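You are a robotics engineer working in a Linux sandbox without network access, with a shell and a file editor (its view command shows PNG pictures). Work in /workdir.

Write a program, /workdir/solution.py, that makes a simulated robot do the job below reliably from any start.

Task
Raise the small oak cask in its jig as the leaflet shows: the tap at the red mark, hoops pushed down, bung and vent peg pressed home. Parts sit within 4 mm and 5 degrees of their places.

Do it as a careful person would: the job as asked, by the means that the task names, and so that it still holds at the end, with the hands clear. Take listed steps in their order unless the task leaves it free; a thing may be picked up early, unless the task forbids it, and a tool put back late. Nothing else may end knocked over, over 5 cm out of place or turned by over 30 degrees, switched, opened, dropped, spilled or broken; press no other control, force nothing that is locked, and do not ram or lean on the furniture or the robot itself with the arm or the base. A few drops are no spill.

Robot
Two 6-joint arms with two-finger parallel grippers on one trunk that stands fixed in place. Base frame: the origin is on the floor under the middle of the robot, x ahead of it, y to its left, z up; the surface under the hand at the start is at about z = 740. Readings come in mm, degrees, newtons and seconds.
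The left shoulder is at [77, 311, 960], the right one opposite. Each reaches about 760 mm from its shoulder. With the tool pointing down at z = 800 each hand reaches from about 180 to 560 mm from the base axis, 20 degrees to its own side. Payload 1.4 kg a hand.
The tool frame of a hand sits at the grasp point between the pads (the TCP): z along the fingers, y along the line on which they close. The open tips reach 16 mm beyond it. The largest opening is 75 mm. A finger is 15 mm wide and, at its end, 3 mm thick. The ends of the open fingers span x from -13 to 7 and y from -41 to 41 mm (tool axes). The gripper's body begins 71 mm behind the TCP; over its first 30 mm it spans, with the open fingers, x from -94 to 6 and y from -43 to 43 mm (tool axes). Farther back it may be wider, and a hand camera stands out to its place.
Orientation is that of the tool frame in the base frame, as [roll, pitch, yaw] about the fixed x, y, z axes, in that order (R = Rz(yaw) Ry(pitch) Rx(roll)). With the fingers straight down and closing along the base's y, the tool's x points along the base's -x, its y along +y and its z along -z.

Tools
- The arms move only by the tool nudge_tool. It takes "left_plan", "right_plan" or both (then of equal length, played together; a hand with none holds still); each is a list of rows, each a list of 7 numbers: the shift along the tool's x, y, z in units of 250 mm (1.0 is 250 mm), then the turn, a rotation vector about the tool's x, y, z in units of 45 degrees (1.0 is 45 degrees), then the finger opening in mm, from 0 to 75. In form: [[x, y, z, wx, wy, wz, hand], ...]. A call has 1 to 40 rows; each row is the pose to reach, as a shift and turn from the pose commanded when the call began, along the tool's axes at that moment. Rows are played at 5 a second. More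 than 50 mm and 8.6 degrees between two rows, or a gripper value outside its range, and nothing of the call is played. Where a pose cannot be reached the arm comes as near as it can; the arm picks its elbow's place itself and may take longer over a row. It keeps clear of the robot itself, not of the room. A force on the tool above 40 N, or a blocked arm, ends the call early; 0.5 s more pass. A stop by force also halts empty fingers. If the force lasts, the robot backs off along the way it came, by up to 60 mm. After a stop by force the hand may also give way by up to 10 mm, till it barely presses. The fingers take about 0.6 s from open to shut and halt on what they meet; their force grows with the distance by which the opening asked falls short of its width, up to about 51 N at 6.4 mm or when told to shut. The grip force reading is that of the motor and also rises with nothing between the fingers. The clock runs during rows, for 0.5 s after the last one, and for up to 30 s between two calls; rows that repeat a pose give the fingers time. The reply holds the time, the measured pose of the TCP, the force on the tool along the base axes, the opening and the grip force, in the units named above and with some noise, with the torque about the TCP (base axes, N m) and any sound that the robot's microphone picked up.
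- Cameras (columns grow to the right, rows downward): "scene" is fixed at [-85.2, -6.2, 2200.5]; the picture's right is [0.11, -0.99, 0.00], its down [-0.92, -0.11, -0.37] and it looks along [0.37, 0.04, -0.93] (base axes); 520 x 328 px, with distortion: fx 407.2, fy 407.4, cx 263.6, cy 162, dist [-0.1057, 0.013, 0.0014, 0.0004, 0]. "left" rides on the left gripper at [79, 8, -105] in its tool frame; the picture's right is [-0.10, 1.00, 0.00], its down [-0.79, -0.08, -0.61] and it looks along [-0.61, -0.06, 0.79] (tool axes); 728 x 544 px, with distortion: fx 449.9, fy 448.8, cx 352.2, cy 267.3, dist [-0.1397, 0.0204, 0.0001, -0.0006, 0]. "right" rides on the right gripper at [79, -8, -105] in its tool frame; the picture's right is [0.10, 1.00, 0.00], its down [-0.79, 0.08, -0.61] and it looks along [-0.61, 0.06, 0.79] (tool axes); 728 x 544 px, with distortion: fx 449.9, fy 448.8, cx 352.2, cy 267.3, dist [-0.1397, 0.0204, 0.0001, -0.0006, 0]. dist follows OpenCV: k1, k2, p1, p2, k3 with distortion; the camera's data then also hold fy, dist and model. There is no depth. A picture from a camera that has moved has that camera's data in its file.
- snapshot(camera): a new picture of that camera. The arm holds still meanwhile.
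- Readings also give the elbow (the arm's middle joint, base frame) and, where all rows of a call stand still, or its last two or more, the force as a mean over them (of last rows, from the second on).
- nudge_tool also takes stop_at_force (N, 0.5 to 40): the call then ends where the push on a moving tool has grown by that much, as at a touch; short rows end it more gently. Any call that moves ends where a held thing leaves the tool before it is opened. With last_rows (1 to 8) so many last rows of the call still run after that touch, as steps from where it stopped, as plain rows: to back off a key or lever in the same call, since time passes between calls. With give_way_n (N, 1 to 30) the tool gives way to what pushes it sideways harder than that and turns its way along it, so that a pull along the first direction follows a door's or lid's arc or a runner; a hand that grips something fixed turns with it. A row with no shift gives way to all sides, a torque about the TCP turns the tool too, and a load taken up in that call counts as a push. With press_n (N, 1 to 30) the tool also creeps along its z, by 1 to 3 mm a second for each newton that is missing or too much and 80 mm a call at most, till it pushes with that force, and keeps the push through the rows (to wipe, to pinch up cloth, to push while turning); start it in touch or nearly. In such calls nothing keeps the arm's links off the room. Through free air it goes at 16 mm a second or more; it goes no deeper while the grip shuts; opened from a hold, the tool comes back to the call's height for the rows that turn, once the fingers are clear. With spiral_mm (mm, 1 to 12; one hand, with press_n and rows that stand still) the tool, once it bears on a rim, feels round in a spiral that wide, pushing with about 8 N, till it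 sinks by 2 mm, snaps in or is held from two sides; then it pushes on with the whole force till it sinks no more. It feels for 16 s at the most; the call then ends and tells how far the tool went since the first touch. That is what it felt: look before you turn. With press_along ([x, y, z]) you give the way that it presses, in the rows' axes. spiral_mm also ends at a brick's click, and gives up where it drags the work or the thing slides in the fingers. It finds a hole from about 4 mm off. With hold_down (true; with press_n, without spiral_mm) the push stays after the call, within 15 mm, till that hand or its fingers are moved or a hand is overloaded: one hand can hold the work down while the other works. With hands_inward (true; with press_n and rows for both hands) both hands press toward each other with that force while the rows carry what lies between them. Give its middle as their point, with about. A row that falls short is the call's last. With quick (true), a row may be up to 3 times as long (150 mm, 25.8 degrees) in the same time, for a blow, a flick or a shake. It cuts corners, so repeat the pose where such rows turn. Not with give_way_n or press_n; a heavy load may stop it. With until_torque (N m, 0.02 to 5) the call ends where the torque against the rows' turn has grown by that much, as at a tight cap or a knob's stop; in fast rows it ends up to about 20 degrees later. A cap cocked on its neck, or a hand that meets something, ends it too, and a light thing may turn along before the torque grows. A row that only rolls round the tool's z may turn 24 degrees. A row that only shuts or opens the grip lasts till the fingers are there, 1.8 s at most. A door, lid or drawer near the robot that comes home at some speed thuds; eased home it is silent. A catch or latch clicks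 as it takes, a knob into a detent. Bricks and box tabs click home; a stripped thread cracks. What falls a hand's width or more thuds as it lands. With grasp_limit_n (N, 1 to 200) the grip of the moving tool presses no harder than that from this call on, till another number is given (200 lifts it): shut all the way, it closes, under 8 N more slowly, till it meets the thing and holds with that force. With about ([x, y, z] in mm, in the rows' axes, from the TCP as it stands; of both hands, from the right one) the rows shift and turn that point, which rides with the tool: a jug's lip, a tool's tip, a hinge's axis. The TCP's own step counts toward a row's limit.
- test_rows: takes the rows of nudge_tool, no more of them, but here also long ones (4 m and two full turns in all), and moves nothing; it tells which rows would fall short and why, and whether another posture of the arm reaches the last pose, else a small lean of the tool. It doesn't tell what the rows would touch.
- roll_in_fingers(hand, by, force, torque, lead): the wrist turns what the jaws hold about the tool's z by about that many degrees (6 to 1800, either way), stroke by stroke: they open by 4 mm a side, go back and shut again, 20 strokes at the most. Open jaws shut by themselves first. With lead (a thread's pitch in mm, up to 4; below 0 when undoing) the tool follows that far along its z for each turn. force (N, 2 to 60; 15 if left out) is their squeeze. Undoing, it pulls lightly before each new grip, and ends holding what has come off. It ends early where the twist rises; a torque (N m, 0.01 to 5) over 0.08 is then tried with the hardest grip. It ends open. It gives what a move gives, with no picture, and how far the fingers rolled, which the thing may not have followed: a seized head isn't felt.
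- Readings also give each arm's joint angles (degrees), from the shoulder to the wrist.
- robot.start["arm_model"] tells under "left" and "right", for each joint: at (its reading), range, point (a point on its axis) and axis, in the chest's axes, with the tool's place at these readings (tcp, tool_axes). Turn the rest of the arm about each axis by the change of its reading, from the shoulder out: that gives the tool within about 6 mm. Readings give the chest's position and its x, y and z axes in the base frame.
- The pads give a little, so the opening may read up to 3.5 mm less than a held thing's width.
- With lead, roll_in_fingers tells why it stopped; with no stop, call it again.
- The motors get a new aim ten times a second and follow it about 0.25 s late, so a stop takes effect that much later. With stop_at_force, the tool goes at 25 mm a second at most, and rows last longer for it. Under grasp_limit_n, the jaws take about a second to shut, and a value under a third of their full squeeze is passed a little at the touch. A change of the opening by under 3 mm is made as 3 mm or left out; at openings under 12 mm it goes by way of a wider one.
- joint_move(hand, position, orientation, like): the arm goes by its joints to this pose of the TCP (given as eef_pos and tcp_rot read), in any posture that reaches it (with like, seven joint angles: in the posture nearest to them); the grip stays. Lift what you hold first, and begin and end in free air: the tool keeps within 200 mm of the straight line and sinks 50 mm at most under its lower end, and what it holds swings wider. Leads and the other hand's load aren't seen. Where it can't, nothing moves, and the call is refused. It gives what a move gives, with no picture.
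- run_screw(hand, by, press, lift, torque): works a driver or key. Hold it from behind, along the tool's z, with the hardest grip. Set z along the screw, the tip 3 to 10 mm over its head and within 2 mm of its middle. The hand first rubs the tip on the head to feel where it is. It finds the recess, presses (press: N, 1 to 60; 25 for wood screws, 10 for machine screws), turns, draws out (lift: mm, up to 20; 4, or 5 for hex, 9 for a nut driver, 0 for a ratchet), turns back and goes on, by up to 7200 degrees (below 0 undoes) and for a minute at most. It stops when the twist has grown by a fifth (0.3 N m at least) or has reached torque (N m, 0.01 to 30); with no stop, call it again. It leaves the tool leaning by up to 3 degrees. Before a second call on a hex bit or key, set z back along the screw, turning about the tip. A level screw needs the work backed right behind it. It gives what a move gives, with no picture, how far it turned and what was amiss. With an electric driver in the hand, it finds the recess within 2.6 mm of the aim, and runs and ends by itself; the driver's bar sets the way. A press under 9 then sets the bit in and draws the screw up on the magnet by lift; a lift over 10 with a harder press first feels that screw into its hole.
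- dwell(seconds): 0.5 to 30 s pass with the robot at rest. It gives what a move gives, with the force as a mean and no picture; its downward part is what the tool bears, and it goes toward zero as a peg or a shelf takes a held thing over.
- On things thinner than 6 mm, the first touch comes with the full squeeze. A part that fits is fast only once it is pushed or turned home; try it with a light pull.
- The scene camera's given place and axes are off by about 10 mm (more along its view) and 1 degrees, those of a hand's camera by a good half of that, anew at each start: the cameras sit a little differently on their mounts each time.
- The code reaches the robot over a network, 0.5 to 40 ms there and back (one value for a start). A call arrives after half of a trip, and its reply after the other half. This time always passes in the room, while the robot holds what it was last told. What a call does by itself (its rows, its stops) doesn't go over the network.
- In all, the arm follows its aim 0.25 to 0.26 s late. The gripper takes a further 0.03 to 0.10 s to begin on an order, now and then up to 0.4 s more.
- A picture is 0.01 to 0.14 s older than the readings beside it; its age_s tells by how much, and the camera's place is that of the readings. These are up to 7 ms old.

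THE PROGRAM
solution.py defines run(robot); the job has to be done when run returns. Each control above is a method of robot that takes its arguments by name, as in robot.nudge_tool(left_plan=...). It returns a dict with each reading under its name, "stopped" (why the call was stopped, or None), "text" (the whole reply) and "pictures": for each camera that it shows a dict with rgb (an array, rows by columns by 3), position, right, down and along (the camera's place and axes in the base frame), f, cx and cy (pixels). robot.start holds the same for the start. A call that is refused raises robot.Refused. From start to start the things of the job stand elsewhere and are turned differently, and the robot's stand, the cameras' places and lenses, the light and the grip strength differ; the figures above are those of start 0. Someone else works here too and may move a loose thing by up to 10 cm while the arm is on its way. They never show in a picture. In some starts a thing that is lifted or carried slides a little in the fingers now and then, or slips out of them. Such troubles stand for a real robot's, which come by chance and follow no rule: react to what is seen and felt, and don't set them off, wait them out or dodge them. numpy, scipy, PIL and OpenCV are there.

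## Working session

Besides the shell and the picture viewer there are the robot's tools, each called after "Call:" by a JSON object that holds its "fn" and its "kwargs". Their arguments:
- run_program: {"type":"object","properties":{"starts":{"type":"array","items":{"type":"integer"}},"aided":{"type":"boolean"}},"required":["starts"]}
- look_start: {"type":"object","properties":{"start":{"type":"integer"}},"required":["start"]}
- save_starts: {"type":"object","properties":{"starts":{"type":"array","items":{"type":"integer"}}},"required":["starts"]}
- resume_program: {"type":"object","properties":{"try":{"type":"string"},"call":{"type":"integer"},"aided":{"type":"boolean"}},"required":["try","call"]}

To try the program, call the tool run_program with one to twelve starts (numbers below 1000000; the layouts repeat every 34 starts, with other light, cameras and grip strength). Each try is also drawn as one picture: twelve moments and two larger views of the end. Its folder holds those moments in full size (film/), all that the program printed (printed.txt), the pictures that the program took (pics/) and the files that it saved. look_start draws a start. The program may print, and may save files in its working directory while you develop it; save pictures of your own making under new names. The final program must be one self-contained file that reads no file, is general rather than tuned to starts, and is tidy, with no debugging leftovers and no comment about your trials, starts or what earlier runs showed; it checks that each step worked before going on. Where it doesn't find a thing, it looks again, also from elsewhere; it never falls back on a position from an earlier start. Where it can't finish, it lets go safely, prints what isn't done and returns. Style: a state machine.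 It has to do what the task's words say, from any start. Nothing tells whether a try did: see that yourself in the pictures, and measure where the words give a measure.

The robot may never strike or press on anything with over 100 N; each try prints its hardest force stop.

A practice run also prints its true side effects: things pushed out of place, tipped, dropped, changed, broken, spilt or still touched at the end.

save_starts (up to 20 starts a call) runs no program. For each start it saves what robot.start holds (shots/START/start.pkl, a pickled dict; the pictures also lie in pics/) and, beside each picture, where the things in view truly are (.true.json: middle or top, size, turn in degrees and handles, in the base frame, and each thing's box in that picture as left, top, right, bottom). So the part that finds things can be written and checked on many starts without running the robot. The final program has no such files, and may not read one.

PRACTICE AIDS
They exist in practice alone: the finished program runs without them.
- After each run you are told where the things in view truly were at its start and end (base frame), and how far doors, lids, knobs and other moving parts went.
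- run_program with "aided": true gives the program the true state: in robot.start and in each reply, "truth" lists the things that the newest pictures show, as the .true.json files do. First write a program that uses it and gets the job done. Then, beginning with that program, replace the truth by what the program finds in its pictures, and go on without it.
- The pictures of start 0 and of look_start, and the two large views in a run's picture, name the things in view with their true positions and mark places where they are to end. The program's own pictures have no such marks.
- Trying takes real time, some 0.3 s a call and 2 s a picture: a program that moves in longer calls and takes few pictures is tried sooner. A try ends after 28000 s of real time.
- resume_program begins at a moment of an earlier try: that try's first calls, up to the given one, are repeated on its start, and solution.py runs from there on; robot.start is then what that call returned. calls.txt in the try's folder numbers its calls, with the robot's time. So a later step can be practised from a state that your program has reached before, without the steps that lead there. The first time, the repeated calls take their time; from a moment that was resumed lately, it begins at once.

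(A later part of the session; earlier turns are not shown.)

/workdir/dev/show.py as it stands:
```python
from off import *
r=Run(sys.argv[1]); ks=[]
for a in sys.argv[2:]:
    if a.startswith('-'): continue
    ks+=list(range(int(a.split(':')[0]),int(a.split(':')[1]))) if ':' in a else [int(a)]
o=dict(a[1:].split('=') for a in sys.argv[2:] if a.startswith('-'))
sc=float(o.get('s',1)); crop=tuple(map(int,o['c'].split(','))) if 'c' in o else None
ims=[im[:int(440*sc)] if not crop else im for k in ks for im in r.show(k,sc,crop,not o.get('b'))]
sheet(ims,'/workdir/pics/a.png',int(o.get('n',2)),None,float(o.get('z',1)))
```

Call:
{"fn": "run_program", "kwargs": {"starts": [0,1,2,5,9,14,13], "aided": true}}

```text
start 0: the program ran to its end; ended at 452 s after 219 calls; force stops 0; side effects: stave holder right tipped; picture: runs/022_start0/film.png
truly, at the start (base frame, mm): tap stave middle [304.0, -11.0, 821.0], turned -73.0 degrees; oak stave middle [332.0, -57.0, 821.0], turned -73.0 degrees; oak stave middle [347.0, -106.0, 821.0], turned -73.0 degrees; oak stave middle [361.0, -156.0, 821.0], turned -73.0 degrees; oak stave middle [376.0, -206.0, 821.0], turned -73.0 degrees; oak stave middle [452.0, 502.0, 821.0], turned -110.0 degrees; oak stave middle [434.0, 454.0, 821.0], turned -110.0 degrees; oak stave middle [417.0, 404.0, 821.0], turned -110.0 degrees; oak stave middle [398.0, 356.0, 821.0], turned -110.0 degrees; oak stave middle [379.0, 307.0, 821.0], turned -110.0 degrees; iron hoop middle [601.0, 271.0, 750.0], turned -75.0 degrees; iron hoop middle [625.0, 475.0, 750.0], turned -108.0 degrees; copper hoop middle [702.0, -276.0, 748.0], turned -114.0 degrees; cask bottom middle [641.0, 84.0, 751.0], turned -83.0 degrees;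 cask head middle [581.0, -72.0, 750.0], turned -94.0 degrees; rubber bung middle [505.0, -397.0, 761.0], turned -121.0 degrees
truly, at the end (base frame, mm): tap stave middle [413.0, 94.0, 830.0], turned -91.0 degrees; oak stave middle [440.0, 55.0, 830.0], turned -53.0 degrees; oak stave middle [460.0, -27.0, 770.0], turned -68.0 degrees; oak stave middle [477.0, -69.0, 767.0], turned -62.0 degrees; oak stave middle [497.0, -115.0, 767.0], turned -59.0 degrees; oak stave middle [452.0, 502.0, 821.0], turned -110.0 degrees; oak stave middle [434.0, 454.0, 821.0], turned -110.0 degrees; oak stave middle [417.0, 404.0, 821.0], turned -110.0 degrees; oak stave middle [398.0, 356.0, 821.0], turned -110.0 degrees; oak stave middle [379.0, 307.0, 821.0], turned -110.0 degrees; iron hoop middle [489.0, 90.0, 765.0], turned -91.0 degrees; iron hoop middle [625.0, 475.0, 750.0], turned -108.0 degrees; copper hoop middle [702.0, -276.0, 748.0], turned -114.0 degrees; cask bottom middle [490.0, 90.0, 780.0], turned -90.0 degrees; cask head middle [581.0, -72.0, 750.0], turned -94.0 degrees; rubber bung middle [505.0, -397.0, 761.0], turned -121.0 degrees
CRASH Lost('the first rack stave 2 is not where it was')

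start 1: the program ran to its end; ended at 677 s after 321 calls; force stops 0; side effects: stave is still touched; picture: runs/022_start1/film.png
truly, at the start (base frame, mm): tap stave middle [343.0, -121.0, 821.0], turned -69.0 degrees; oak stave middle [375.0, -165.0, 821.0], turned -69.0 degrees; oak stave middle [394.0, -213.0, 821.0], turned -69.0 degrees; oak stave middle [413.0, -262.0, 821.0], turned -69.0 degrees; oak stave middle [432.0, -310.0, 821.0], turned -69.0 degrees; oak stave middle [453.0, 448.0, 821.0], turned -94.0 degrees; oak stave middle [449.0, 397.0, 821.0], turned -94.0 degrees; oak stave middle [447.0, 345.0, 821.0], turned -94.0 degrees; oak stave middle [441.0, 293.0, 821.0], turned -94.0 degrees; oak stave middle [438.0, 241.0, 821.0], turned -94.0 degrees; iron hoop middle [588.0, 255.0, 750.0], turned -91.0 degrees; iron hoop middle [714.0, 426.0, 750.0], turned -113.0 degrees; copper hoop middle [682.0, -282.0, 748.0], turned -118.0 degrees; cask bottom middle [657.0, 61.0, 751.0], turned -71.0 degrees; cask head middle [658.0, -85.0, 750.0], turned -96.0 degrees; rubber bung middle [487.0, -424.0, 761.0], turned -72.0 degrees
truly, at the end (base frame, mm): tap stave middle [410.0, 90.0, 829.0], turned -90.0 degrees; oak stave middle [485.0, 25.0, 838.0], turned -40.0 degrees; oak stave middle [395.0, -208.0, 821.0], turned -70.0 degrees; oak stave middle [412.0, -257.0, 821.0], turned -70.0 degrees; oak stave middle [431.0, -306.0, 821.0], turned -70.0 degrees; oak stave middle [452.0, 449.0, 821.0], turned -94.0 degrees; oak stave middle [448.0, 397.0, 821.0], turned -94.0 degrees; oak stave middle [446.0, 345.0, 821.0], turned -94.0 degrees; oak stave middle [441.0, 132.0, 830.0], turned -130.0 degrees; oak stave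 middle [436.0, 241.0, 821.0], turned -94.0 degrees; iron hoop middle [490.0, 91.0, 765.0], turned -117.0 degrees; iron hoop middle [714.0, 426.0, 750.0], turned -113.0 degrees; copper hoop middle [682.0, -282.0, 748.0], turned -118.0 degrees; cask bottom middle [490.0, 90.0, 780.0], turned -90.0 degrees; cask head middle [658.0, -85.0, 750.0], turned -96.0 degrees; rubber bung middle [487.0, -424.0, 761.0], turned -72.0 degrees
CRASH Trouble('the left arm cannot follow a straight way')

start 2: the program ran to its end; ended at 661 s after 305 calls; force stops 0; side effects: none; picture: runs/022_start2/film.png
truly, at the start (base frame, mm): tap stave middle [424.0, -76.0, 821.0], turned -87.0 degrees; oak stave middle [441.0, -127.0, 821.0], turned -87.0 degrees; oak stave middle [444.0, -179.0, 821.0], turned -87.0 degrees; oak stave middle [447.0, -231.0, 821.0], turned -87.0 degrees; oak stave middle [450.0, -283.0, 821.0], turned -87.0 degrees; oak stave middle [406.0, 424.0, 821.0], turned -82.0 degrees; oak stave middle [413.0, 372.0, 821.0], turned -82.0 degrees; oak stave middle [421.0, 321.0, 821.0], turned -82.0 degrees; oak stave middle [427.0, 269.0, 821.0], turned -82.0 degrees; oak stave middle [434.0, 218.0, 821.0], turned -82.0 degrees; iron hoop middle [606.0, 277.0, 750.0], turned -114.0 degrees; iron hoop middle [588.0, 530.0, 750.0], turned -118.0 degrees; copper hoop middle [606.0, -267.0, 748.0], turned -100.0 degrees; cask bottom middle [705.0, 111.0, 751.0], turned -88.0 degrees; cask head middle [649.0, -74.0, 750.0], turned -83.0 degrees; rubber bung middle [440.0, -395.0, 761.0], turned -113.0 degrees
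truly, at the end (base frame, mm): tap stave middle [465.0, 93.0, 830.0], turned -92.0 degrees; oak stave middle [442.0, -126.0, 821.0], turned -87.0 degrees; oak stave middle [594.0, 55.0, 830.0], turned 57.0 degrees; oak stave middle [446.0, -230.0, 821.0], turned -87.0 degrees; oak stave middle [449.0, -282.0, 821.0], turned -87.0 degrees; oak stave middle [406.0, 424.0, 821.0], turned -82.0 degrees; oak stave middle [413.0, 372.0, 821.0], turned -82.0 degrees; oak stave middle [427.0, 269.0, 821.0], turned -82.0 degrees; oak stave middle [434.0, 218.0, 821.0], turned -82.0 degrees; iron hoop middle [540.0, 90.0, 765.0], turned -142.0 degrees; iron hoop middle [588.0, 530.0, 750.0], turned -118.0 degrees; copper hoop middle [606.0, -267.0, 748.0], turned -100.0 degrees; cask bottom middle [540.0, 90.0, 780.0], turned -90.0 degrees; cask head middle [649.0, -74.0, 750.0], turned -83.0 degrees; rubber bung middle [440.0, -395.0, 761.0], turned -113.0 degrees; vent peg middle [486.0, -415.0, 766.0], turned -113.0 degrees
CRASH Lost('the first rack stave 2 is not where it was')

start 5: the program ran to its end; ended at 546 s after 247 calls; force stops 0; side effects: none; picture: runs/022_start5/film.png
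truly, at the start (base frame, mm): tap stave middle [394.0, -88.0, 821.0], turned -104.0 degrees; oak stave middle [395.0, -142.0, 821.0], turned -104.0 degrees; oak stave middle [382.0, -192.0, 821.0], turned -104.0 degrees; oak stave middle [369.0, -243.0, 821.0], turned -104.0 degrees; oak stave middle [356.0, -293.0, 821.0], turned -104.0 degrees; oak stave middle [461.0, 501.0, 821.0], turned -115.0 degrees; oak stave middle [439.0, 453.0, 821.0], turned -115.0 degrees; oak stave middle [418.0, 406.0, 821.0], turned -115.0 degrees; oak stave middle [395.0, 359.0, 821.0], turned -115.0 degrees; oak stave middle [372.0, 312.0, 821.0], turned -115.0 degrees; iron hoop middle [634.0, 276.0, 750.0], turned -106.0 degrees; iron hoop middle [646.0, 491.0, 750.0], turned -82.0 degrees; copper hoop middle [649.0, -265.0, 748.0], turned -98.0 degrees; cask bottom middle [655.0, 110.0, 751.0], turned -91.0 degrees; cask head middle [567.0, -63.0, 750.0], turned -120.0 degrees; rubber bung middle [383.0, -389.0, 761.0], turned -125.0 degrees
truly, at the end (base frame, mm): tap stave middle [409.0, 90.0, 828.0], turned -90.0 degrees; oak stave middle [394.0, -140.0, 821.0], turned -104.0 degrees; oak stave middle [381.0, -190.0, 821.0], turned -104.0 degrees; oak stave middle [524.0, -112.0, 754.0], turned 81.0 degrees; oak stave middle [354.0, -291.0, 821.0], turned -104.0 degrees; oak stave middle [462.0, 500.0, 821.0], turned -115.0 degrees; oak stave middle [396.0, 358.0, 821.0], turned -115.0 degrees; oak stave middle [551.0, 91.0, 830.0], turned 91.0 degrees; iron hoop middle [489.0, 90.0, 765.0], turned -134.0 degrees; iron hoop middle [646.0, 491.0, 750.0], turned -82.0 degrees; copper hoop middle [649.0, -265.0, 748.0], turned -98.0 degrees; cask bottom middle [490.0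, 90.0, 780.0], turned -91.0 degrees; cask head middle [567.0, -63.0, 750.0], turned -120.0 degrees; vent peg middle [424.0, -418.0, 766.0], turned -125.0 degrees; stave holder middle [421.0, 404.0, 753.0], turned -115.0 degrees; stave holder middle [386.0, -191.0, 753.0], turned -104.0 degrees
CRASH Lost('the first rack stave 3 has slipped out of the fingers')

start 9: the program ran to its end; ended at 1017 s after 452 calls; force stops 0; side effects: stave is still touched; picture: runs/022_start9/film.png
truly, at the start (base frame, mm): tap stave middle [472.0, -117.0, 821.0], turned -102.0 degrees; oak stave middle [475.0, -170.0, 821.0], turned -102.0 degrees; oak stave middle [464.0, -221.0, 821.0], turned -102.0 degrees; oak stave middle [454.0, -272.0, 821.0], turned -102.0 degrees; oak stave middle [443.0, -323.0, 821.0], turned -102.0 degrees; oak stave middle [438.0, 466.0, 821.0], turned -95.0 degrees; oak stave middle [433.0, 414.0, 821.0], turned -95.0 degrees; oak stave middle [430.0, 362.0, 821.0], turned -95.0 degrees; oak stave middle [425.0, 310.0, 821.0], turned -95.0 degrees; oak stave middle [420.0, 259.0, 821.0], turned -95.0 degrees; iron hoop middle [616.0, 297.0, 750.0], turned -118.0 degrees; iron hoop middle [633.0, 496.0, 750.0], turned -56.0 degrees; copper hoop middle [716.0, -269.0, 748.0], turned -99.0 degrees; cask bottom middle [640.0, 76.0, 751.0], turned -71.0 degrees; cask head middle [638.0, -88.0, 750.0], turned -77.0 degrees; rubber bung middle [569.0, -423.0, 761.0], turned -86.0 degrees
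truly, at the end (base frame, mm): tap stave middle [411.0, 91.0, 829.0], turned -91.0 degrees; oak stave middle [474.0, -171.0, 821.0], turned -101.0 degrees; oak stave middle [473.0, 30.0, 830.0], turned -17.0 degrees; oak stave middle [610.0, 47.0, 758.0], turned -47.0 degrees; oak stave middle [439.0, 466.0, 821.0], turned -95.0 degrees; oak stave middle [571.0, 99.0, 863.0], turned 90.0 degrees; oak stave middle [430.0, 362.0, 821.0], turned -95.0 degrees; oak stave middle [543.0, 57.0, 830.0], turned 58.0 degrees; oak stave middle [437.0, 50.0, 830.0], turned -54.0 degrees; iron hoop middle [490.0, 90.0, 765.0], turned -143.0 degrees; iron hoop middle [633.0, 496.0, 750.0], turned -56.0 degrees; copper hoop middle [716.0, -269.0, 748.0], turned -99.0 degrees; cask bottom middle [490.0, 90.0, 780.0], turned -90.0 degrees; cask head middle [638.0, -88.0, 750.0], turned -77.0 degrees; rubber bung middle [569.0, -423.0, 761.0], turned -86.0 degrees; vent peg middle [618.0, -419.0, 766.0], turned -86.0 degrees
CRASH Trouble('the left arm cannot follow a straight way')

start 14: the program ran to its end; ended at 580 s after 284 calls; force stops 0; side effects: stave is still touched; picture: runs/022_start14/film.png
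truly, at the start (base frame, mm): tap stave middle [350.0, -60.0, 821.0], turned -76.0 degrees; oak stave middle [376.0, -107.0, 821.0], turned -76.0 degrees; oak stave middle [389.0, -157.0, 821.0], turned -76.0 degrees; oak stave middle [402.0, -208.0, 821.0], turned -76.0 degrees; oak stave middle [415.0, -258.0, 821.0], turned -76.0 degrees; oak stave middle [399.0, 483.0, 821.0], turned -67.0 degrees; oak stave middle [419.0, 435.0, 821.0], turned -67.0 degrees; oak stave middle [441.0, 387.0, 821.0], turned -67.0 degrees; oak stave middle [460.0, 339.0, 821.0], turned -67.0 degrees; oak stave middle [480.0, 291.0, 821.0], turned -67.0 degrees; iron hoop middle [635.0, 286.0, 750.0], turned -78.0 degrees; iron hoop middle [690.0, 451.0, 750.0], turned -89.0 degrees; copper hoop middle [575.0, -271.0, 748.0], turned -80.0 degrees; cask bottom middle [646.0, 72.0, 751.0], turned -91.0 degrees; cask head middle [592.0, -75.0, 750.0], turned -64.0 degrees; rubber bung middle [355.0, -424.0, 761.0], turned -90.0 degrees
truly, at the end (base frame, mm): tap stave middle [412.0, 91.0, 829.0], turned -90.0 degrees; oak stave middle [374.0, -108.0, 821.0], turned -75.0 degrees; oak stave middle [387.0, -158.0, 821.0], turned -75.0 degrees; oak stave middle [400.0, -208.0, 821.0], turned -75.0 degrees; oak stave middle [414.0, -258.0, 821.0], turned -75.0 degrees; oak stave middle [399.0, 483.0, 821.0], turned -67.0 degrees; oak stave middle [419.0, 435.0, 821.0], turned -67.0 degrees; oak stave middle [440.0, 387.0, 821.0], turned -67.0 degrees; oak stave middle [473.0, 152.0, 853.0], turned -156.0 degrees; oak stave middle [483.0, 293.0, 821.0], turned -67.0 degrees; iron hoop middle [490.0, 91.0, 765.0], turned -121.0 degrees; iron hoop middle [690.0, 451.0, 750.0],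 turned -89.0 degrees; copper hoop middle [575.0, -271.0, 748.0], turned -80.0 degrees; cask bottom middle [498.0, 91.0, 785.0], turned -90.0 degrees; cask head middle [592.0, -75.0, 750.0], turned -64.0 degrees; rubber bung middle [355.0, -424.0, 761.0], turned -90.0 degrees
CRASH Trouble('the second rack stave 3 has not gone into the groove')

start 13: the program ran to its end; ended at 845 s after 372 calls; force stops 0; side effects: stave is still touched; picture: runs/022_start13/film.png
truly, at the start (base frame, mm): tap stave middle [313.0, -14.0, 821.0], turned -68.0 degrees; oak stave middle [345.0, -57.0, 821.0], turned -68.0 degrees; oak stave middle [364.0, -105.0, 821.0], turned -68.0 degrees; oak stave middle [384.0, -153.0, 821.0], turned -68.0 degrees; oak stave middle [403.0, -202.0, 821.0], turned -68.0 degrees; oak stave middle [315.0, 477.0, 821.0], turned -64.0 degrees; oak stave middle [338.0, 430.0, 821.0], turned -64.0 degrees; oak stave middle [362.0, 384.0, 821.0], turned -64.0 degrees; oak stave middle [383.0, 337.0, 821.0], turned -64.0 degrees; oak stave middle [406.0, 290.0, 821.0], turned -64.0 degrees; iron hoop middle [629.0, 256.0, 750.0], turned -89.0 degrees; iron hoop middle [597.0, 479.0, 750.0], turned -82.0 degrees; copper hoop middle [611.0, -272.0, 748.0], turned -105.0 degrees; cask bottom middle [638.0, 22.0, 751.0], turned -95.0 degrees; cask head middle [620.0, -110.0, 750.0], turned -90.0 degrees; rubber bung middle [388.0, -300.0, 761.0], turned -111.0 degrees
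truly, at the end (base frame, mm): tap stave middle [413.0, 91.0, 829.0], turned -91.0 degrees; oak stave middle [467.0, 28.0, 830.0], turned -20.0 degrees; oak stave middle [439.0, 128.0, 830.0], turned -126.0 degrees; oak stave middle [506.0, 24.0, 831.0], turned 18.0 degrees; oak stave middle [536.0, 44.0, 854.0], turned 55.0 degrees; oak stave middle [315.0, 477.0, 821.0], turned -64.0 degrees; oak stave middle [337.0, 430.0, 821.0], turned -64.0 degrees; oak stave middle [360.0, 383.0, 821.0], turned -64.0 degrees; oak stave middle [384.0, 337.0, 821.0], turned -64.0 degrees; oak stave middle [437.0, 53.0, 830.0], turned -55.0 degrees; iron hoop middle [490.0, 89.0, 765.0], turned -117.0 degrees; iron hoop middle [597.0, 479.0, 750.0], turned -82.0 degrees; copper hoop middle [611.0, -272.0, 748.0], turned -105.0 degrees; cask bottom middle [490.0, 90.0, 780.0], turned -89.0 degrees; cask head middle [620.0, -110.0, 750.0], turned -90.0 degrees; rubber bung middle [388.0, -300.0, 761.0], turned -111.0 degrees
CRASH Trouble('the right arm cannot follow a straight way')
```

```bash
cd /workdir/runs; for s in 0 1 2 5; do echo "== $s"; grep -E "reached|picked|LOST|TROUBLE|REPLY|MOVE|TURNED|LAID" 022_start$s/log.txt | cut -c1-135; done
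```

```text
== 0
[68 164s 21s]   reached first iron hoop left lean 5 skew 0 err [-0.8 -0.3  0.1]
[71 168s 21s]   picked first iron hoop left w 2.60 q [ -8.4  53.1  57.7  67.8  -5.9 101.1]
[87 193s 22s] LAID first iron hoop [-0.4 -0.2 -0.1]
[95 210s 23s]   reached bottom left lean 40 skew 40 err [ 0.7 -0.4  1.1]
[100 217s 23s] TURNED [653.3  86.6 744.1  -0.3  -0.3 134.1] [{'name': 'cask bottom', 'centre': [649.0, 90.0, 751.0], 'size': [110.0, 10
[109 233s 24s]   reached bottom left lean 40 skew 0 err [3.  0.7 0.7]
[112 239s 24s]   picked bottom left w 15.30 q [-15.   62.6  45.   37.7  18.7  24. ]
[131 268s 26s] LAID bottom [-0.2 -0.2  0.2]
[132 270s 27s] MOVE first rack stave 0 None -> 0 left 0 lean 15.00
[139 288s 29s]   reached first rack stave 0 left lean 15 skew 0 err [ 0.5 -0.3 -0.7]
[142 294s 29s]   picked first rack stave 0 left w 10.40 q [-50.9  27.1  71.6  68.2   4.8  22.1]
[172 352s 37s] MOVE first rack stave 1 None -> 1 left 0 lean 20.00
[180 377s 38s]   reached first rack stave 1 left lean 20 skew 0 err [-0.2  0.2 -0.3]
[183 382s 38s]   picked first rack stave 1 left w 10.10 q [-51.7  33.1  63.   66.1   7.   22.8]
[203 422s 44s] MOVE first rack stave 2 None -> 2 left 0 lean 25.00
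[207 436s 44s] LOST the first rack stave 2 is not where it was {'name': 'oak stave', 'centre': [477.0, -69.0, 767.0], 'size': [43.0, 17
[212 442s 45s] LOST the first rack stave 2 is not where it was {'name': 'oak stave', 'centre': [477.0, -69.0, 767.0], 'size': [43.0, 17
[217 448s 46s] LOST the first rack stave 2 is not where it was {'name': 'oak stave', 'centre': [477.0, -69.0, 767.0], 'size': [43.0, 17
== 1
[69 165s 21s]   reached first iron hoop left lean 5 skew 0 err [-0.3 -0.  -1.4]
[72 170s 21s]   picked first iron hoop left w 2.70 q [-8.3 49.  64.1 64.1  4.7 93.6]
[111 234s 25s] LAID first iron hoop [-2.7  0.9  0.2]
[121 255s 25s]   reached bottom left lean 50 skew 0 err [-0.   0.3  2.1]
[124 261s 25s]   picked bottom left w 15.20 q [-12.   72.4  28.5  45.4  41.4  49.4]
[145 294s 27s] LAID bottom [-0.1  0.3  0.3]
[146 295s 28s] MOVE first rack stave 0 None -> 0 left 0 lean 25.00
[154 317s 31s]   reached first rack stave 0 left lean 25 skew 0 err [-0.6  0.4 -0.1]
[157 322s 31s]   picked first rack stave 0 left w 10.30 q [-55.7  42.3  47.1  64.6   4.9  13.6]
[176 367s 36s] MOVE second rack stave 3 None -> 9 left 0 lean 5.00
[184 389s 38s]   reached second rack stave 3 left lean 5 skew 0 err [0.9 0.5 0.3]
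[187 394s 38s]   picked second rack stave 3 left w 7.60 q [  3.5  20.9  76.7  77.2  -5.2 -79.7]
[218 448s 45s] MOVE first rack stave 1 None -> 1 left 0 lean 35.00
[228 480s 47s]   reached first rack stave 1 left lean 35 skew 0 err [ 0.5 -1.1  0.1]
[231 485s 47s]   picked first rack stave 1 left w 10.30 q [-56.   43.8  47.6  52.2   7.5  13.9]
[261 559s 53s] TROUBLE the first rack stave 1 has not gone into the groove
[294 625s 58s] TROUBLE the first rack stave 1 has not gone into the groove
[321 677s 62s] TROUBLE the left arm cannot follow a straight way
== 2
[70 174s 20s]   reached first iron hoop left lean 5 skew 0 err [ 1.3 -0.9 -0.1]
[73 179s 20s]   picked first iron hoop left w 2.50 q [ -9.5  53.7  57.5  66.8  -9.4 101.2]
[93 214s 22s] LAID first iron hoop [-0.6  0.3 -0.1]
[103 237s 23s]   reached bottom left lean 50 skew 50 err [1.3 0.1 0.5]
[108 245s 23s] TURNED [721.4  82.9 743.8  -0.2   0.  137.3] [{'name': 'cask bottom', 'centre': [727.0, 105.0, 751.0], 'size': [110.0, 1
[117 261s 23s]   reached bottom left lean 50 skew 0 err [1.6 0.  0.7]
[120 267s 23s]   picked bottom left w 15.20 q [-12.5  75.8  25.5  32.6  18.5  20.5]
[140 300s 25s] LAID bottom [0.1 0.3 0.1]
[141 301s 26s] MOVE first rack stave 0 None -> 0 left 0 lean 35.00
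[148 318s 29s]   reached first rack stave 0 left lean 35 skew 0 err [0.3 0.6 0.9]
[151 323s 29s]   picked first rack stave 0 left w 7.80 q [-42.   42.7  45.7  63.4  19.1  41.9]
[169 361s 34s] MOVE first rack stave 2 None -> 3 left 0 lean 50.00
[179 393s 35s]   reached first rack stave 2 left lean 50 skew 0 err [-0.6  0.9 -2.8]
[182 398s 35s]   picked first rack stave 2 left w 10.50 q [-46.   55.5  31.9  50.7  28.2  32.1]
[200 438s 40s] MOVE first rack stave 2 3 -> 4 right 0 lean 50.00
[208 462s 41s]   reached first rack stave 2 right lean 50 skew 0 err [0.1 0.7 0.6]
[211 467s 41s]   picked first rack stave 2 right w 7.80 q [34.1 40.2 59.7 30.6  8.5 15.3]
[235 529s 45s] TROUBLE the first rack stave 2 has not gone into the groove
[257 574s 49s] TROUBLE the first rack stave 2 has not gone into the groove
[289 630s 56s] MOVE first rack stave 2 4 -> 5 left 1 lean 40.00
[293 646s 56s] LOST the first rack stave 2 is not where it was {'name': 'oak stave', 'centre': [594.0, 55.0, 830.0], 'size': [43.0, 17.
[298 652s 56s] LOST the first rack stave 2 is not where it was {'name': 'oak stave', 'centre': [594.0, 55.0, 830.0], 'size': [43.0, 17.
[303 657s 56s] LOST the first rack stave 2 is not where it was {'name': 'oak stave', 'centre': [594.0, 55.0, 830.0], 'size': [43.0, 17.
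== 5
[68 160s 21s]   reached first iron hoop left lean 10 skew 0 err [ 0.2 -0.6  1.1]
[71 165s 21s]   picked first iron hoop left w 2.60 q [ -9.7  56.8  51.6  66.4 -11.4 100.3]
[87 190s 22s] LAID first iron hoop [-0.6 -0.2 -0.4]
[97 212s 23s]   reached bottom left lean 40 skew 40 err [0.4 0.3 0.6]
[102 220s 23s] TURNED [653.9 103.9 743.7  -0.3  -0.1 124.9] [{'name': 'cask bottom', 'centre': [665.0, 111.0, 751.0], 'size': [110.0, 1
[109 230s 24s]   reached bottom left lean 40 skew 0 err [0.9 0.2 0.4]
[112 236s 24s]   picked bottom left w 15.10 q [-11.8  65.3  38.   42.1  25.2  35.1]
[133 270s 26s] LAID bottom [0.3 0.2 0.1]
[134 271s 27s] MOVE first rack stave 0 None -> 0 left 0 lean 30.00
[142 291s 29s]   reached first rack stave 0 left lean 30 skew 0 err [-0.5 -0.2 -0.4]
[145 297s 29s]   picked first rack stave 0 left w 10.90 q [-46.5  45.2  43.7  70.1  23.8  54.2]
[168 348s 36s] MOVE second rack stave 4 None -> 5 left 0 lean 20.00
[175 366s 37s]   reached second rack stave 4 left lean 20 skew 0 err [ 0.2 -0.8  0.1]
[178 371s 37s]   picked second rack stave 4 left w 10.40 q [-18.5   1.4 108.   64.2 -21.2  97. ]
[201 427s 43s] MOVE first rack stave 3 None -> 2 right 0 lean 20.00
[209 450s 45s]   reached first rack stave 3 right lean 20 skew 0 err [-0.4  0.6  0.5]
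[212 455s 45s]   picked first rack stave 3 right w 8.10 q [ 26.3  23.5  79.7  86.1  15.6 -47.2]
[235 511s 51s] MOVE first rack stave 3 2 -> 4 right 0 lean 40.00
[243 537s 51s]   reached first rack stave 3 right lean 40 skew 0 err [0.6 0.9 0.8]
[246 543s 51s]   picked first rack stave 3 right w 7.80 q [47.7 44.6 43.1 71.2 37.  61.8]
[247 545s 52s] REPLY nudge_tool stopped in row 6 (right hand): the held thing left the tool; the commanded pose is now the measured one
[247 545s 52s] TROUBLE the first rack stave 3 has slipped out of the fingers
```

```bash
cd /workdir/runs; for s in 9 13 14; do echo "== $s"; grep -E "picked|LOST|TROUBLE|REPLY|MOVE|LAID" 022_start$s/log.txt | cut -c1-112; done; echo; sed -n '/MOVE first rack stave 1 None/,/TROUBLE/p' 022_start1/log.txt | grep -v "fit#" | cut -c1-125
```

```text
== 9
[72 177s 22s]   picked first iron hoop left w 2.10 q [-4.6 55.5 53.  68.9 -1.7 94.2]
[88 202s 24s] LAID first iron hoop [-0.4  0.3 -0.3]
[100 227s 24s]   picked bottom left w 15.00 q [-10.3  68.3  34.3  49.6  41.5  48.4]
[121 261s 26s] LAID bottom [ 0.1 -0.1 -0. ]
[122 263s 28s] MOVE second rack stave 0 None -> 0 right 0 lean 35.00
[132 286s 29s]   picked second rack stave 0 right w 10.20 q [ 16.5  31.7  68.4  63.2 -30.1 -56.2]
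[160 350s 35s] MOVE first rack stave 3 None -> 2 left 0 lean 20.00
[170 376s 37s]   picked first rack stave 3 left w 10.20 q [ 6.  20.8 77.3 83.5 22.9 99.6]
[205 455s 44s] MOVE first rack stave 3 2 -> 4 right 0 lean 45.00
[217 488s 45s]   picked first rack stave 3 right w 7.50 q [48.3 39.9 54.9 59.2 40.7 56.4]
[250 559s 52s] MOVE second rack stave 4 None -> 3 right 0 lean 30.00
[263 590s 53s]   picked second rack stave 4 right w 10.20 q [  2.6  28.1  68.2  91.1  27.7 107.1]
[291 658s 58s] TROUBLE the second rack stave 4 has not gone into the groove
[320 716s 63s] TROUBLE the second rack stave 4 has not gone into the groove
[353 776s 69s] MOVE second rack stave 3 None -> 2 right 0 lean 15.00
[363 798s 71s]   picked second rack stave 3 right w 9.90 q [ 14.8  38.3  56.7  92.3  12.9 -61.1]
[386 854s 76s] MOVE first rack stave 4 None -> 1 left 0 lean 20.00
[397 883s 78s]   picked first rack stave 4 left w 7.50 q [-2.8 19.6 78.  80.3 22.1 90.3]
[428 952s 84s] MOVE first rack stave 1 None -> 5 left 0 lean 45.00
[438 976s 85s]   picked first rack stave 1 left w 7.50 q [  5.7  16.3  88.5  60.6 -40.6 -77. ]
[444 1003s 86s] TROUBLE the left arm cannot follow a straight way
[448 1012s 87s] TROUBLE the left arm cannot follow a straight way
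[452 1017s 88s] TROUBLE the left arm cannot follow a straight way
== 13
[72 180s 21s]   picked first iron hoop left w 3.10 q [-11.1  56.2  53.1  66.9 -10.4  98.1]
[88 205s 22s] LAID first iron hoop [-0.6  0.1 -0.3]
[115 258s 24s]   picked bottom right w 15.00 q [ 23.   66.5  39.5  29.8 -26.7 -27.6]
[138 305s 26s] LAID bottom [-0.3 -0.   0.1]
[139 306s 27s] MOVE first rack stave 0 None -> 0 left 0 lean 10.00
[151 342s 30s]   picked first rack stave 0 left w 10.10 q [-51.5  32.2  62.9  74.5   1.6  15. ]
[169 381s 35s] MOVE first rack stave 2 None -> 9 right 0 lean 35.00
[179 412s 36s]   picked first rack stave 2 right w 10.10 q [ 23.9  13.7  89.5  66.8 -36.8 -85.7]
[216 490s 44s] MOVE second rack stave 4 None -> 1 left 0 lean 15.00
[227 522s 45s]   picked second rack stave 4 left w 10.10 q [-2.  13.5 87.1 70.3 12.4 59.8]
[248 568s 51s] MOVE first rack stave 1 None -> 2 left 0 lean 25.00
[258 590s 52s]   picked first rack stave 1 left w 10.10 q [-49.6  29.5  65.4  60.    7.6  19.1]
[283 640s 59s] MOVE first rack stave 3 None -> 3 right 0 lean 30.00
[294 668s 60s]   picked first rack stave 3 right w 10.10 q [ 31.6  20.5  79.   83.7  25.5 104.1]
[322 738s 65s] TROUBLE the first rack stave 3 has not gone into the groove
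[346 778s 70s] MOVE first rack stave 4 None -> 4 right 0 lean 40.00
[356 801s 71s]   picked first rack stave 4 right w 10.10 q [ 28.   19.3  84.1  80.   34.9 101.5]
[365 823s 73s] TROUBLE the right arm cannot follow a straight way
[368 832s 73s] TROUBLE the right arm cannot follow a straight way
[372 845s 74s] TROUBLE the right arm cannot follow a straight way
== 14
[71 171s 21s]   picked first iron hoop left w 2.80 q [   3.4   58.3   50.7   66.9    8.4 -104. ]
[110 239s 25s] LAID first iron hoop [-6.6 -0.9 10.6]
[135 283s 26s]   picked bottom left w 14.90 q [-17.3  66.5  41.2  31.   17.8  22.2]
[179 360s 30s] LAID bottom [-1.1 -3.5 19.7]
[180 361s 32s] MOVE first rack stave 0 None -> 0 left 0 lean 20.00
[190 385s 34s]   picked first rack stave 0 left w 7.80 q [-49.7  36.6  54.2  69.6   7.1  28.4]
[207 423s 39s] MOVE second rack stave 3 None -> 8 left 0 lean 10.00
[217 449s 41s]   picked second rack stave 3 left w 9.90 q [   7.    27.6   68.4   85.1  -10.7 -102. ]
[240 500s 44s] TROUBLE the second rack stave 3 has not gone into the groove
[262 543s 48s] TROUBLE the second rack stave 3 has not gone into the groove
[284 580s 51s] TROUBLE the second rack stave 3 has not gone into the groove

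[218 448s 45s] MOVE first rack stave 1 None -> 1 left 0 lean 35.00
[228 480s 47s]   reached first rack stave 1 left lean 35 skew 0 err [ 0.5 -1.1  0.1]
[231 485s 47s]   picked first rack stave 1 left w 10.30 q [-56.   43.8  47.6  52.2   7.5  13.9]
[233 500s 48s]   watch from [-140.6 -147.1  118.5]
[235 501s 48s]   offset first rack stave 1 [ 9.7 16.2 33.2] [ 1.9  1.9 -2. ]
[236 505s 48s]   steer [-0.4 -1.1 -0.3] sag [-0.04, 0.03, -0.58, 0.16, -0.12, -0.0]
[238 506s 49s]   offset first rack stave 1 [ 9.6  4.2 27.8] [ 0.  -0.5 -1.1]
[240 512s 49s]   steer [0.5 1.4 0.6] sag [-0.01, 0.06, -0.48, 0.22, -0.21, -0.02]
[242 513s 49s]   offset first rack stave 1 [ 9.4  1.5 27.1] [ 0.3 -1.9  0.1]
[243 516s 49s]   steer [-0.3  0.6 -0.5] sag [-0.01, 0.04, -0.51, 0.29, -0.19, 0.01]
[245 517s 50s]   offset first rack stave 1 [ 4.8  0.3 26.7] [-0.  -0.6  1.2]
[246 524s 50s]   guide [-2.8 19.8 25.8] w 10.60
[248 525s 50s]   offset first rack stave 1 [-3.3 12.4 22.9] [2.5 0.1 0.2]
[249 532s 50s]   guide [-4.  14.8 21.1] w 10.60
[251 533s 51s]   offset first rack stave 1 [-2.2  4.5 22.3] [ 2.4 -0.2  0.3]
[252 539s 51s]   guide [-5.4 15.5 20.9] w 10.60
[254 540s 51s]   offset first rack stave 1 [-2.6 12.4 21.5] [ 2.7 -0.   0.4]
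[255 546s 52s]   guide [-5.2 15.  19.9] w 10.60
[257 547s 52s]   offset first rack stave 1 [-4.4  3.8 21.5] [1.9 0.8 0.6]
[258 553s 52s]   guide [-5.9 15.3 20.1] w 10.60
[260 554s 53s]   offset first rack stave 1 [-8.6 12.8 21.8] [3.2 0.9 0.2]
[261 559s 53s] TROUBLE the first rack stave 1 has not gone into the groove
```

```bash
cd /workdir/dev; grep "fit#" ../runs/022_start1/log.txt | grep -E "^\[(238|242|245|248|251|254) " | grep "stave" | cut -c1-190
```

```text
[238 506s 49s]  fit#121 observe ['238_right'] jig 0.97/0.86/96 bottom 0.86/0.83/16 first rack stave 1 0.80/0.70/49 [ 0.9  0.3  0.2  0.1 -0.4 -1.3] [ 0. -0.  0.  0.  0.  0.]
[242 513s 49s]  fit#123 observe ['242_right'] jig 0.97/0.87/96 bottom 0.86/0.84/15 first rack stave 1 0.81/0.66/49 [ 2.5 -0.  -0.3  0.1 -1.7  0.3] [-0.   0.1 -0.3  0.1 -0.1 -0.1]
[245 517s 50s]  fit#125 observe ['245_right'] jig 0.97/0.86/96 bottom 0.87/0.84/16 first rack stave 1 0.76/0.65/45 [ 0.  -0.1  0.1 -0.1 -0.6  1.1] [-0.  0.  0. -0. -0. -0.]
[248 525s 50s]  fit#127 observe ['248_right'] jig 0.98/0.87/96 bottom 0.84/0.81/18 first rack stave 1 0.53/0.35/77 [ 0.8 -6.3  1.4 -1.3 -0.7  0.4] [ 0.   0.  -0.1  0.  -0.  -0. ]
[251 533s 51s]  fit#129 observe ['251_right'] jig 0.97/0.87/96 bottom 0.83/0.83/16 first rack stave 1 0.54/0.48/61 [ 1.7 -1.5 -0.4 -0.5 -1.1  0.6] [ 0.   0.  -0.1  0.  -0.1 -0. ]
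[254 540s 51s]  fit#131 observe ['254_right'] jig 0.97/0.86/96 bottom 0.87/0.81/17 first rack stave 1 0.51/0.36/77 [ 2.1  0.4 -0.7 -0.3 -1.   0.5] [-0.  0. -0.  0. -0. -0.]
```

```bash
cd /workdir/dev; python show.py 022_start1 123 125 127 129 -s=1.3 -c=520,440 -n=2
```

```text
(no output)
```

View /workdir/pics/a.png

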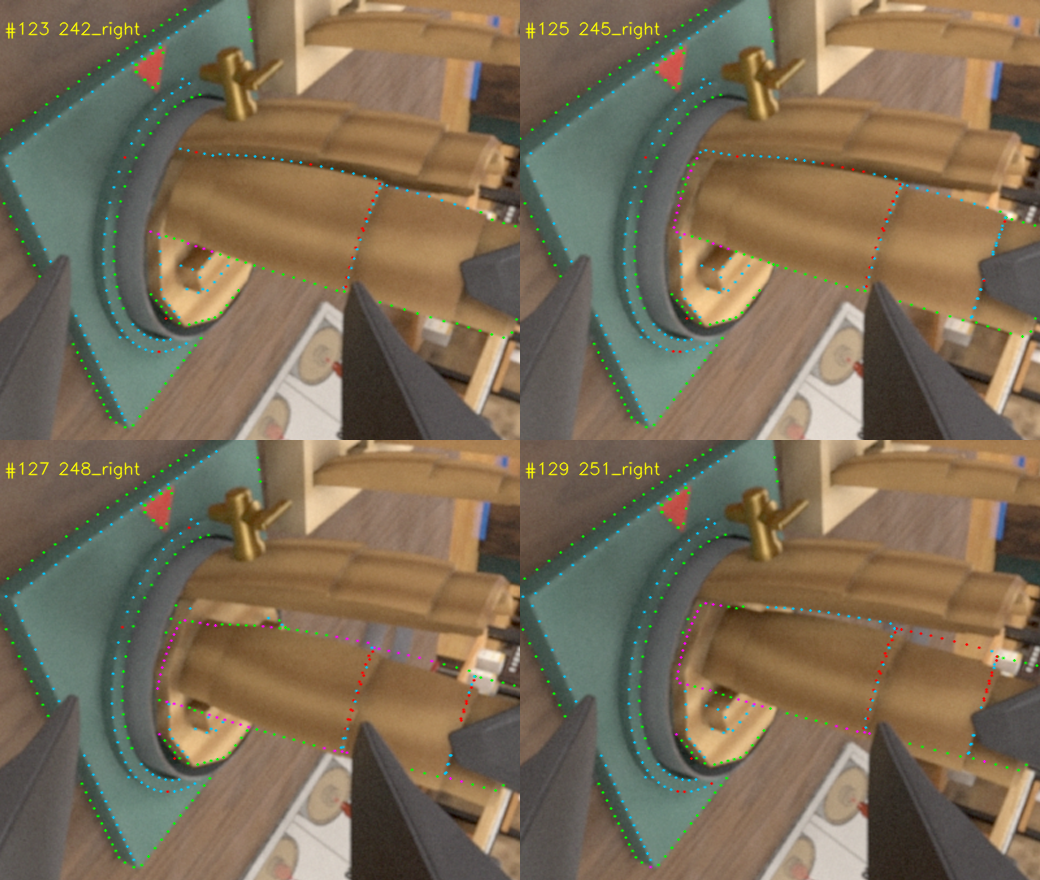

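```bash
cd /workdir/dev; sed -n '/MOVE first rack stave 1 None/,/LOST/p' ../runs/022_start0/log.txt | grep -v "fit#" | cut -c1-135 | tail -16; ls ../runs/022_start0/film; sed -n '/picked first iron/,/LAID first/p' ../runs/022_start14/log.txt | cut -c1-175 | head -24
```

```text
[172 352s 37s] MOVE first rack stave 1 None -> 1 left 0 lean 20.00
[180 377s 38s]   reached first rack stave 1 left lean 20 skew 0 err [-0.2  0.2 -0.3]
[183 382s 38s]   picked first rack stave 1 left w 10.10 q [-51.7  33.1  63.   66.1   7.   22.8]
[185 394s 39s]   watch from [ -51.9 -181.2  158.3]
[187 395s 39s]   offset first rack stave 1 [ 5.3 15.4 29. ] [ 0.8  4.5 -1.7]
[188 398s 39s]   steer [ 0.5  0.4 -1. ] sag [0.11, -0.4, 0.26, -0.21, -0.02, 0.08]
[190 400s 40s]   offset first rack stave 1 [ 8.8  5.  26.7] [-0.2  0.5 -0. ]
[191 403s 40s]   steer [-0.2 -1.1 -0.8] sag [0.1, -0.38, 0.17, -0.17, -0.0, 0.09]
[193 404s 40s]   offset first rack stave 1 [ 5.8  0.1 26.8] [ 0.2 -0.5 -0.1]
[194 411s 40s]   guide [2.8 0.3 4.6] w 10.10
[196 412s 41s]   offset first rack stave 1 [0.8 0.  0.6] [ 0.3 -0.1 -0.3]
[202 420s 41s]   offset first rack stave 1 [1.4 0.5 1.6] [-0.4  1.  -0.4]
[202 420s 41s] TRUTH {'name': 'oak stave', 'centre': [440.0, 55.0, 830.0], 'size': [43.0, 17.0, 150.0], 'yaw': -53.0, 'tilt': 0, 'foot_
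[203 422s 41s] CKPT stave
[203 422s 44s] MOVE first rack stave 2 None -> 2 left 0 lean 25.00
[207 436s 44s] LOST the first rack stave 2 is not where it was {'name': 'oak stave', 'centre': [477.0, -69.0, 767.0], 'size': [43.0, 17
00_0s.png
01_26s.png
02_41s.png
03_76s.png
04_95s.png
05_125s.png
06_156s.png
07_202s.png
08_238s.png
09_301s.png
10_362s.png
11_452s.png
[71 171s 21s]   picked first iron hoop left w 2.80 q [   3.4   58.3   50.7   66.9    8.4 -104. ]
[74 177s 22s]  fit#49 observe ['074_left'] jig 0.90/0.79/49 [-0.9 -1.3 -1.3  0.2  0.2 -0.2]
[74 177s 22s]  fit#50 observe ['074_left'] jig 0.96/0.87/50 first iron hoop 0.84/0.83/66 [-2.8  8.8  0.9 -0.  -0.   0. ] [ 0.   0.1  0.  -0.1  0.   0. ]
[75 181s 22s]   steer [-0.8  0.5  0.8] sag [-0.08, -0.01, -0.22, -0.04, -0.02, 0.09]
[77 182s 22s]  fit#51 observe ['077_left'] jig 0.95/0.82/41 [ 1.1  1.3 -0.4  0.1 -0.1  0.1]
[77 182s 22s]  fit#52 observe ['077_left'] jig 0.95/0.82/41 first iron hoop 0.84/0.78/67 [ 0.  -0.  -0.  -0.  -0.1  0. ] [-0. -0. -0.  0. -0. -0.]
[78 185s 22s]   steer [ 0.8 -0.4 -0.1] sag [-0.05, -0.02, -0.22, 0.02, -0.03, 0.1]
[79 188s 22s]   press 2.50 -> [0.8 0.5 0.1] [0.2 0.  0. ] F [1.5 0.2 0.6] w 2.80
[81 190s 23s]  fit#53 observe ['081_left'] jig 0.97/0.81/61 [ 0.2 -0.5  0.6 -0.4  0.1  0.1]
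[81 190s 23s]  fit#54 observe ['081_left'] jig 0.96/0.69/68 first iron hoop 0.53/0.69/49 [-2.6 -3.9 -2.9 -7.4  3.1  0. ] [-0.  -0.  -0.  -0.1  0.2  0. ]
[81 190s 23s]   offset first iron hoop [-1.7 -3.2 -3.3] [-7.6  3.   0.2]
[84 194s 23s]  fit#55 observe ['084_left'] jig 0.87/0.81/62 [-0.5  0.1 -0.4  0.1 -0.2 -0.1]
[84 194s 23s]  fit#56 observe ['084_left'] jig 0.95/0.83/43 first iron hoop 0.88/0.81/66 [ 2.4  3.4  3.6  7.3 -3.1  0. ] [-0.  -0.   0.1  0.  -0.1 -0. ]
[85 197s 23s]   steer [1.  0.7 0.1] sag [-0.06, -0.09, -0.1, -0.02, -0.07, 0.1]
[87 198s 23s]  fit#57 observe ['087_left'] jig 0.95/0.83/44 [-0.2 -0.3 -0.1  0.1 -0.  -0.1]
[87 198s 23s]  fit#58 observe ['087_left'] jig 0.95/0.83/44 first iron hoop 0.90/0.76/67 [ 0.1 -0.  -0.1  0.1  0.   0. ] [-0.  -0.1 -0.   0.1 -0.  -0. ]
[90 206s 23s]   steer [-0.4 -0.2 -0.6] sag [-0.0, 0.01, -0.21, 0.07, -0.07, 0.09]
[91 210s 23s]   press 2.50 -> [-0.3  0.3 -0.3] [0.1 0.3 0. ] F [-0.9 -0.   1.4] w 2.80
[93 211s 23s]  fit#59 observe ['093_left'] jig 0.97/0.78/59 [ 0.9 -0.5  0.6 -0.2  0.2  0.1]
[93 211s 24s]  fit#60 observe ['093_left'] jig 0.94/0.67/67 first iron hoop 0.51/0.68/49 [-2.1 -4.  -2.7 -7.5  1.8  0. ] [ 0.  -0.   0.   0.   0.1  0. ]
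[93 211s 24s]   offset first iron hoop [-1.3 -3.3 -3.3] [-7.7  1.9  0.1]
[96 215s 24s]  fit#61 observe ['096_left'] jig 0.85/0.79/63 [-0.9  0.8 -0.8  0.2  0.1  0. ]
[96 215s 24s]  fit#62 observe ['096_left'] jig 0.88/0.80/60 first iron hoop 0.43/0.40/60 [ 1.1  2.1 -1.8  2.4  0.6  0. ] [-0.   0.   0.1 -0.   0.   0. ]
[97 219s 24s]   steer [-0.3  0.8  0.5] sag [-0.01, 0.05, -0.24, 0.09, -0.02, 0.14]
```

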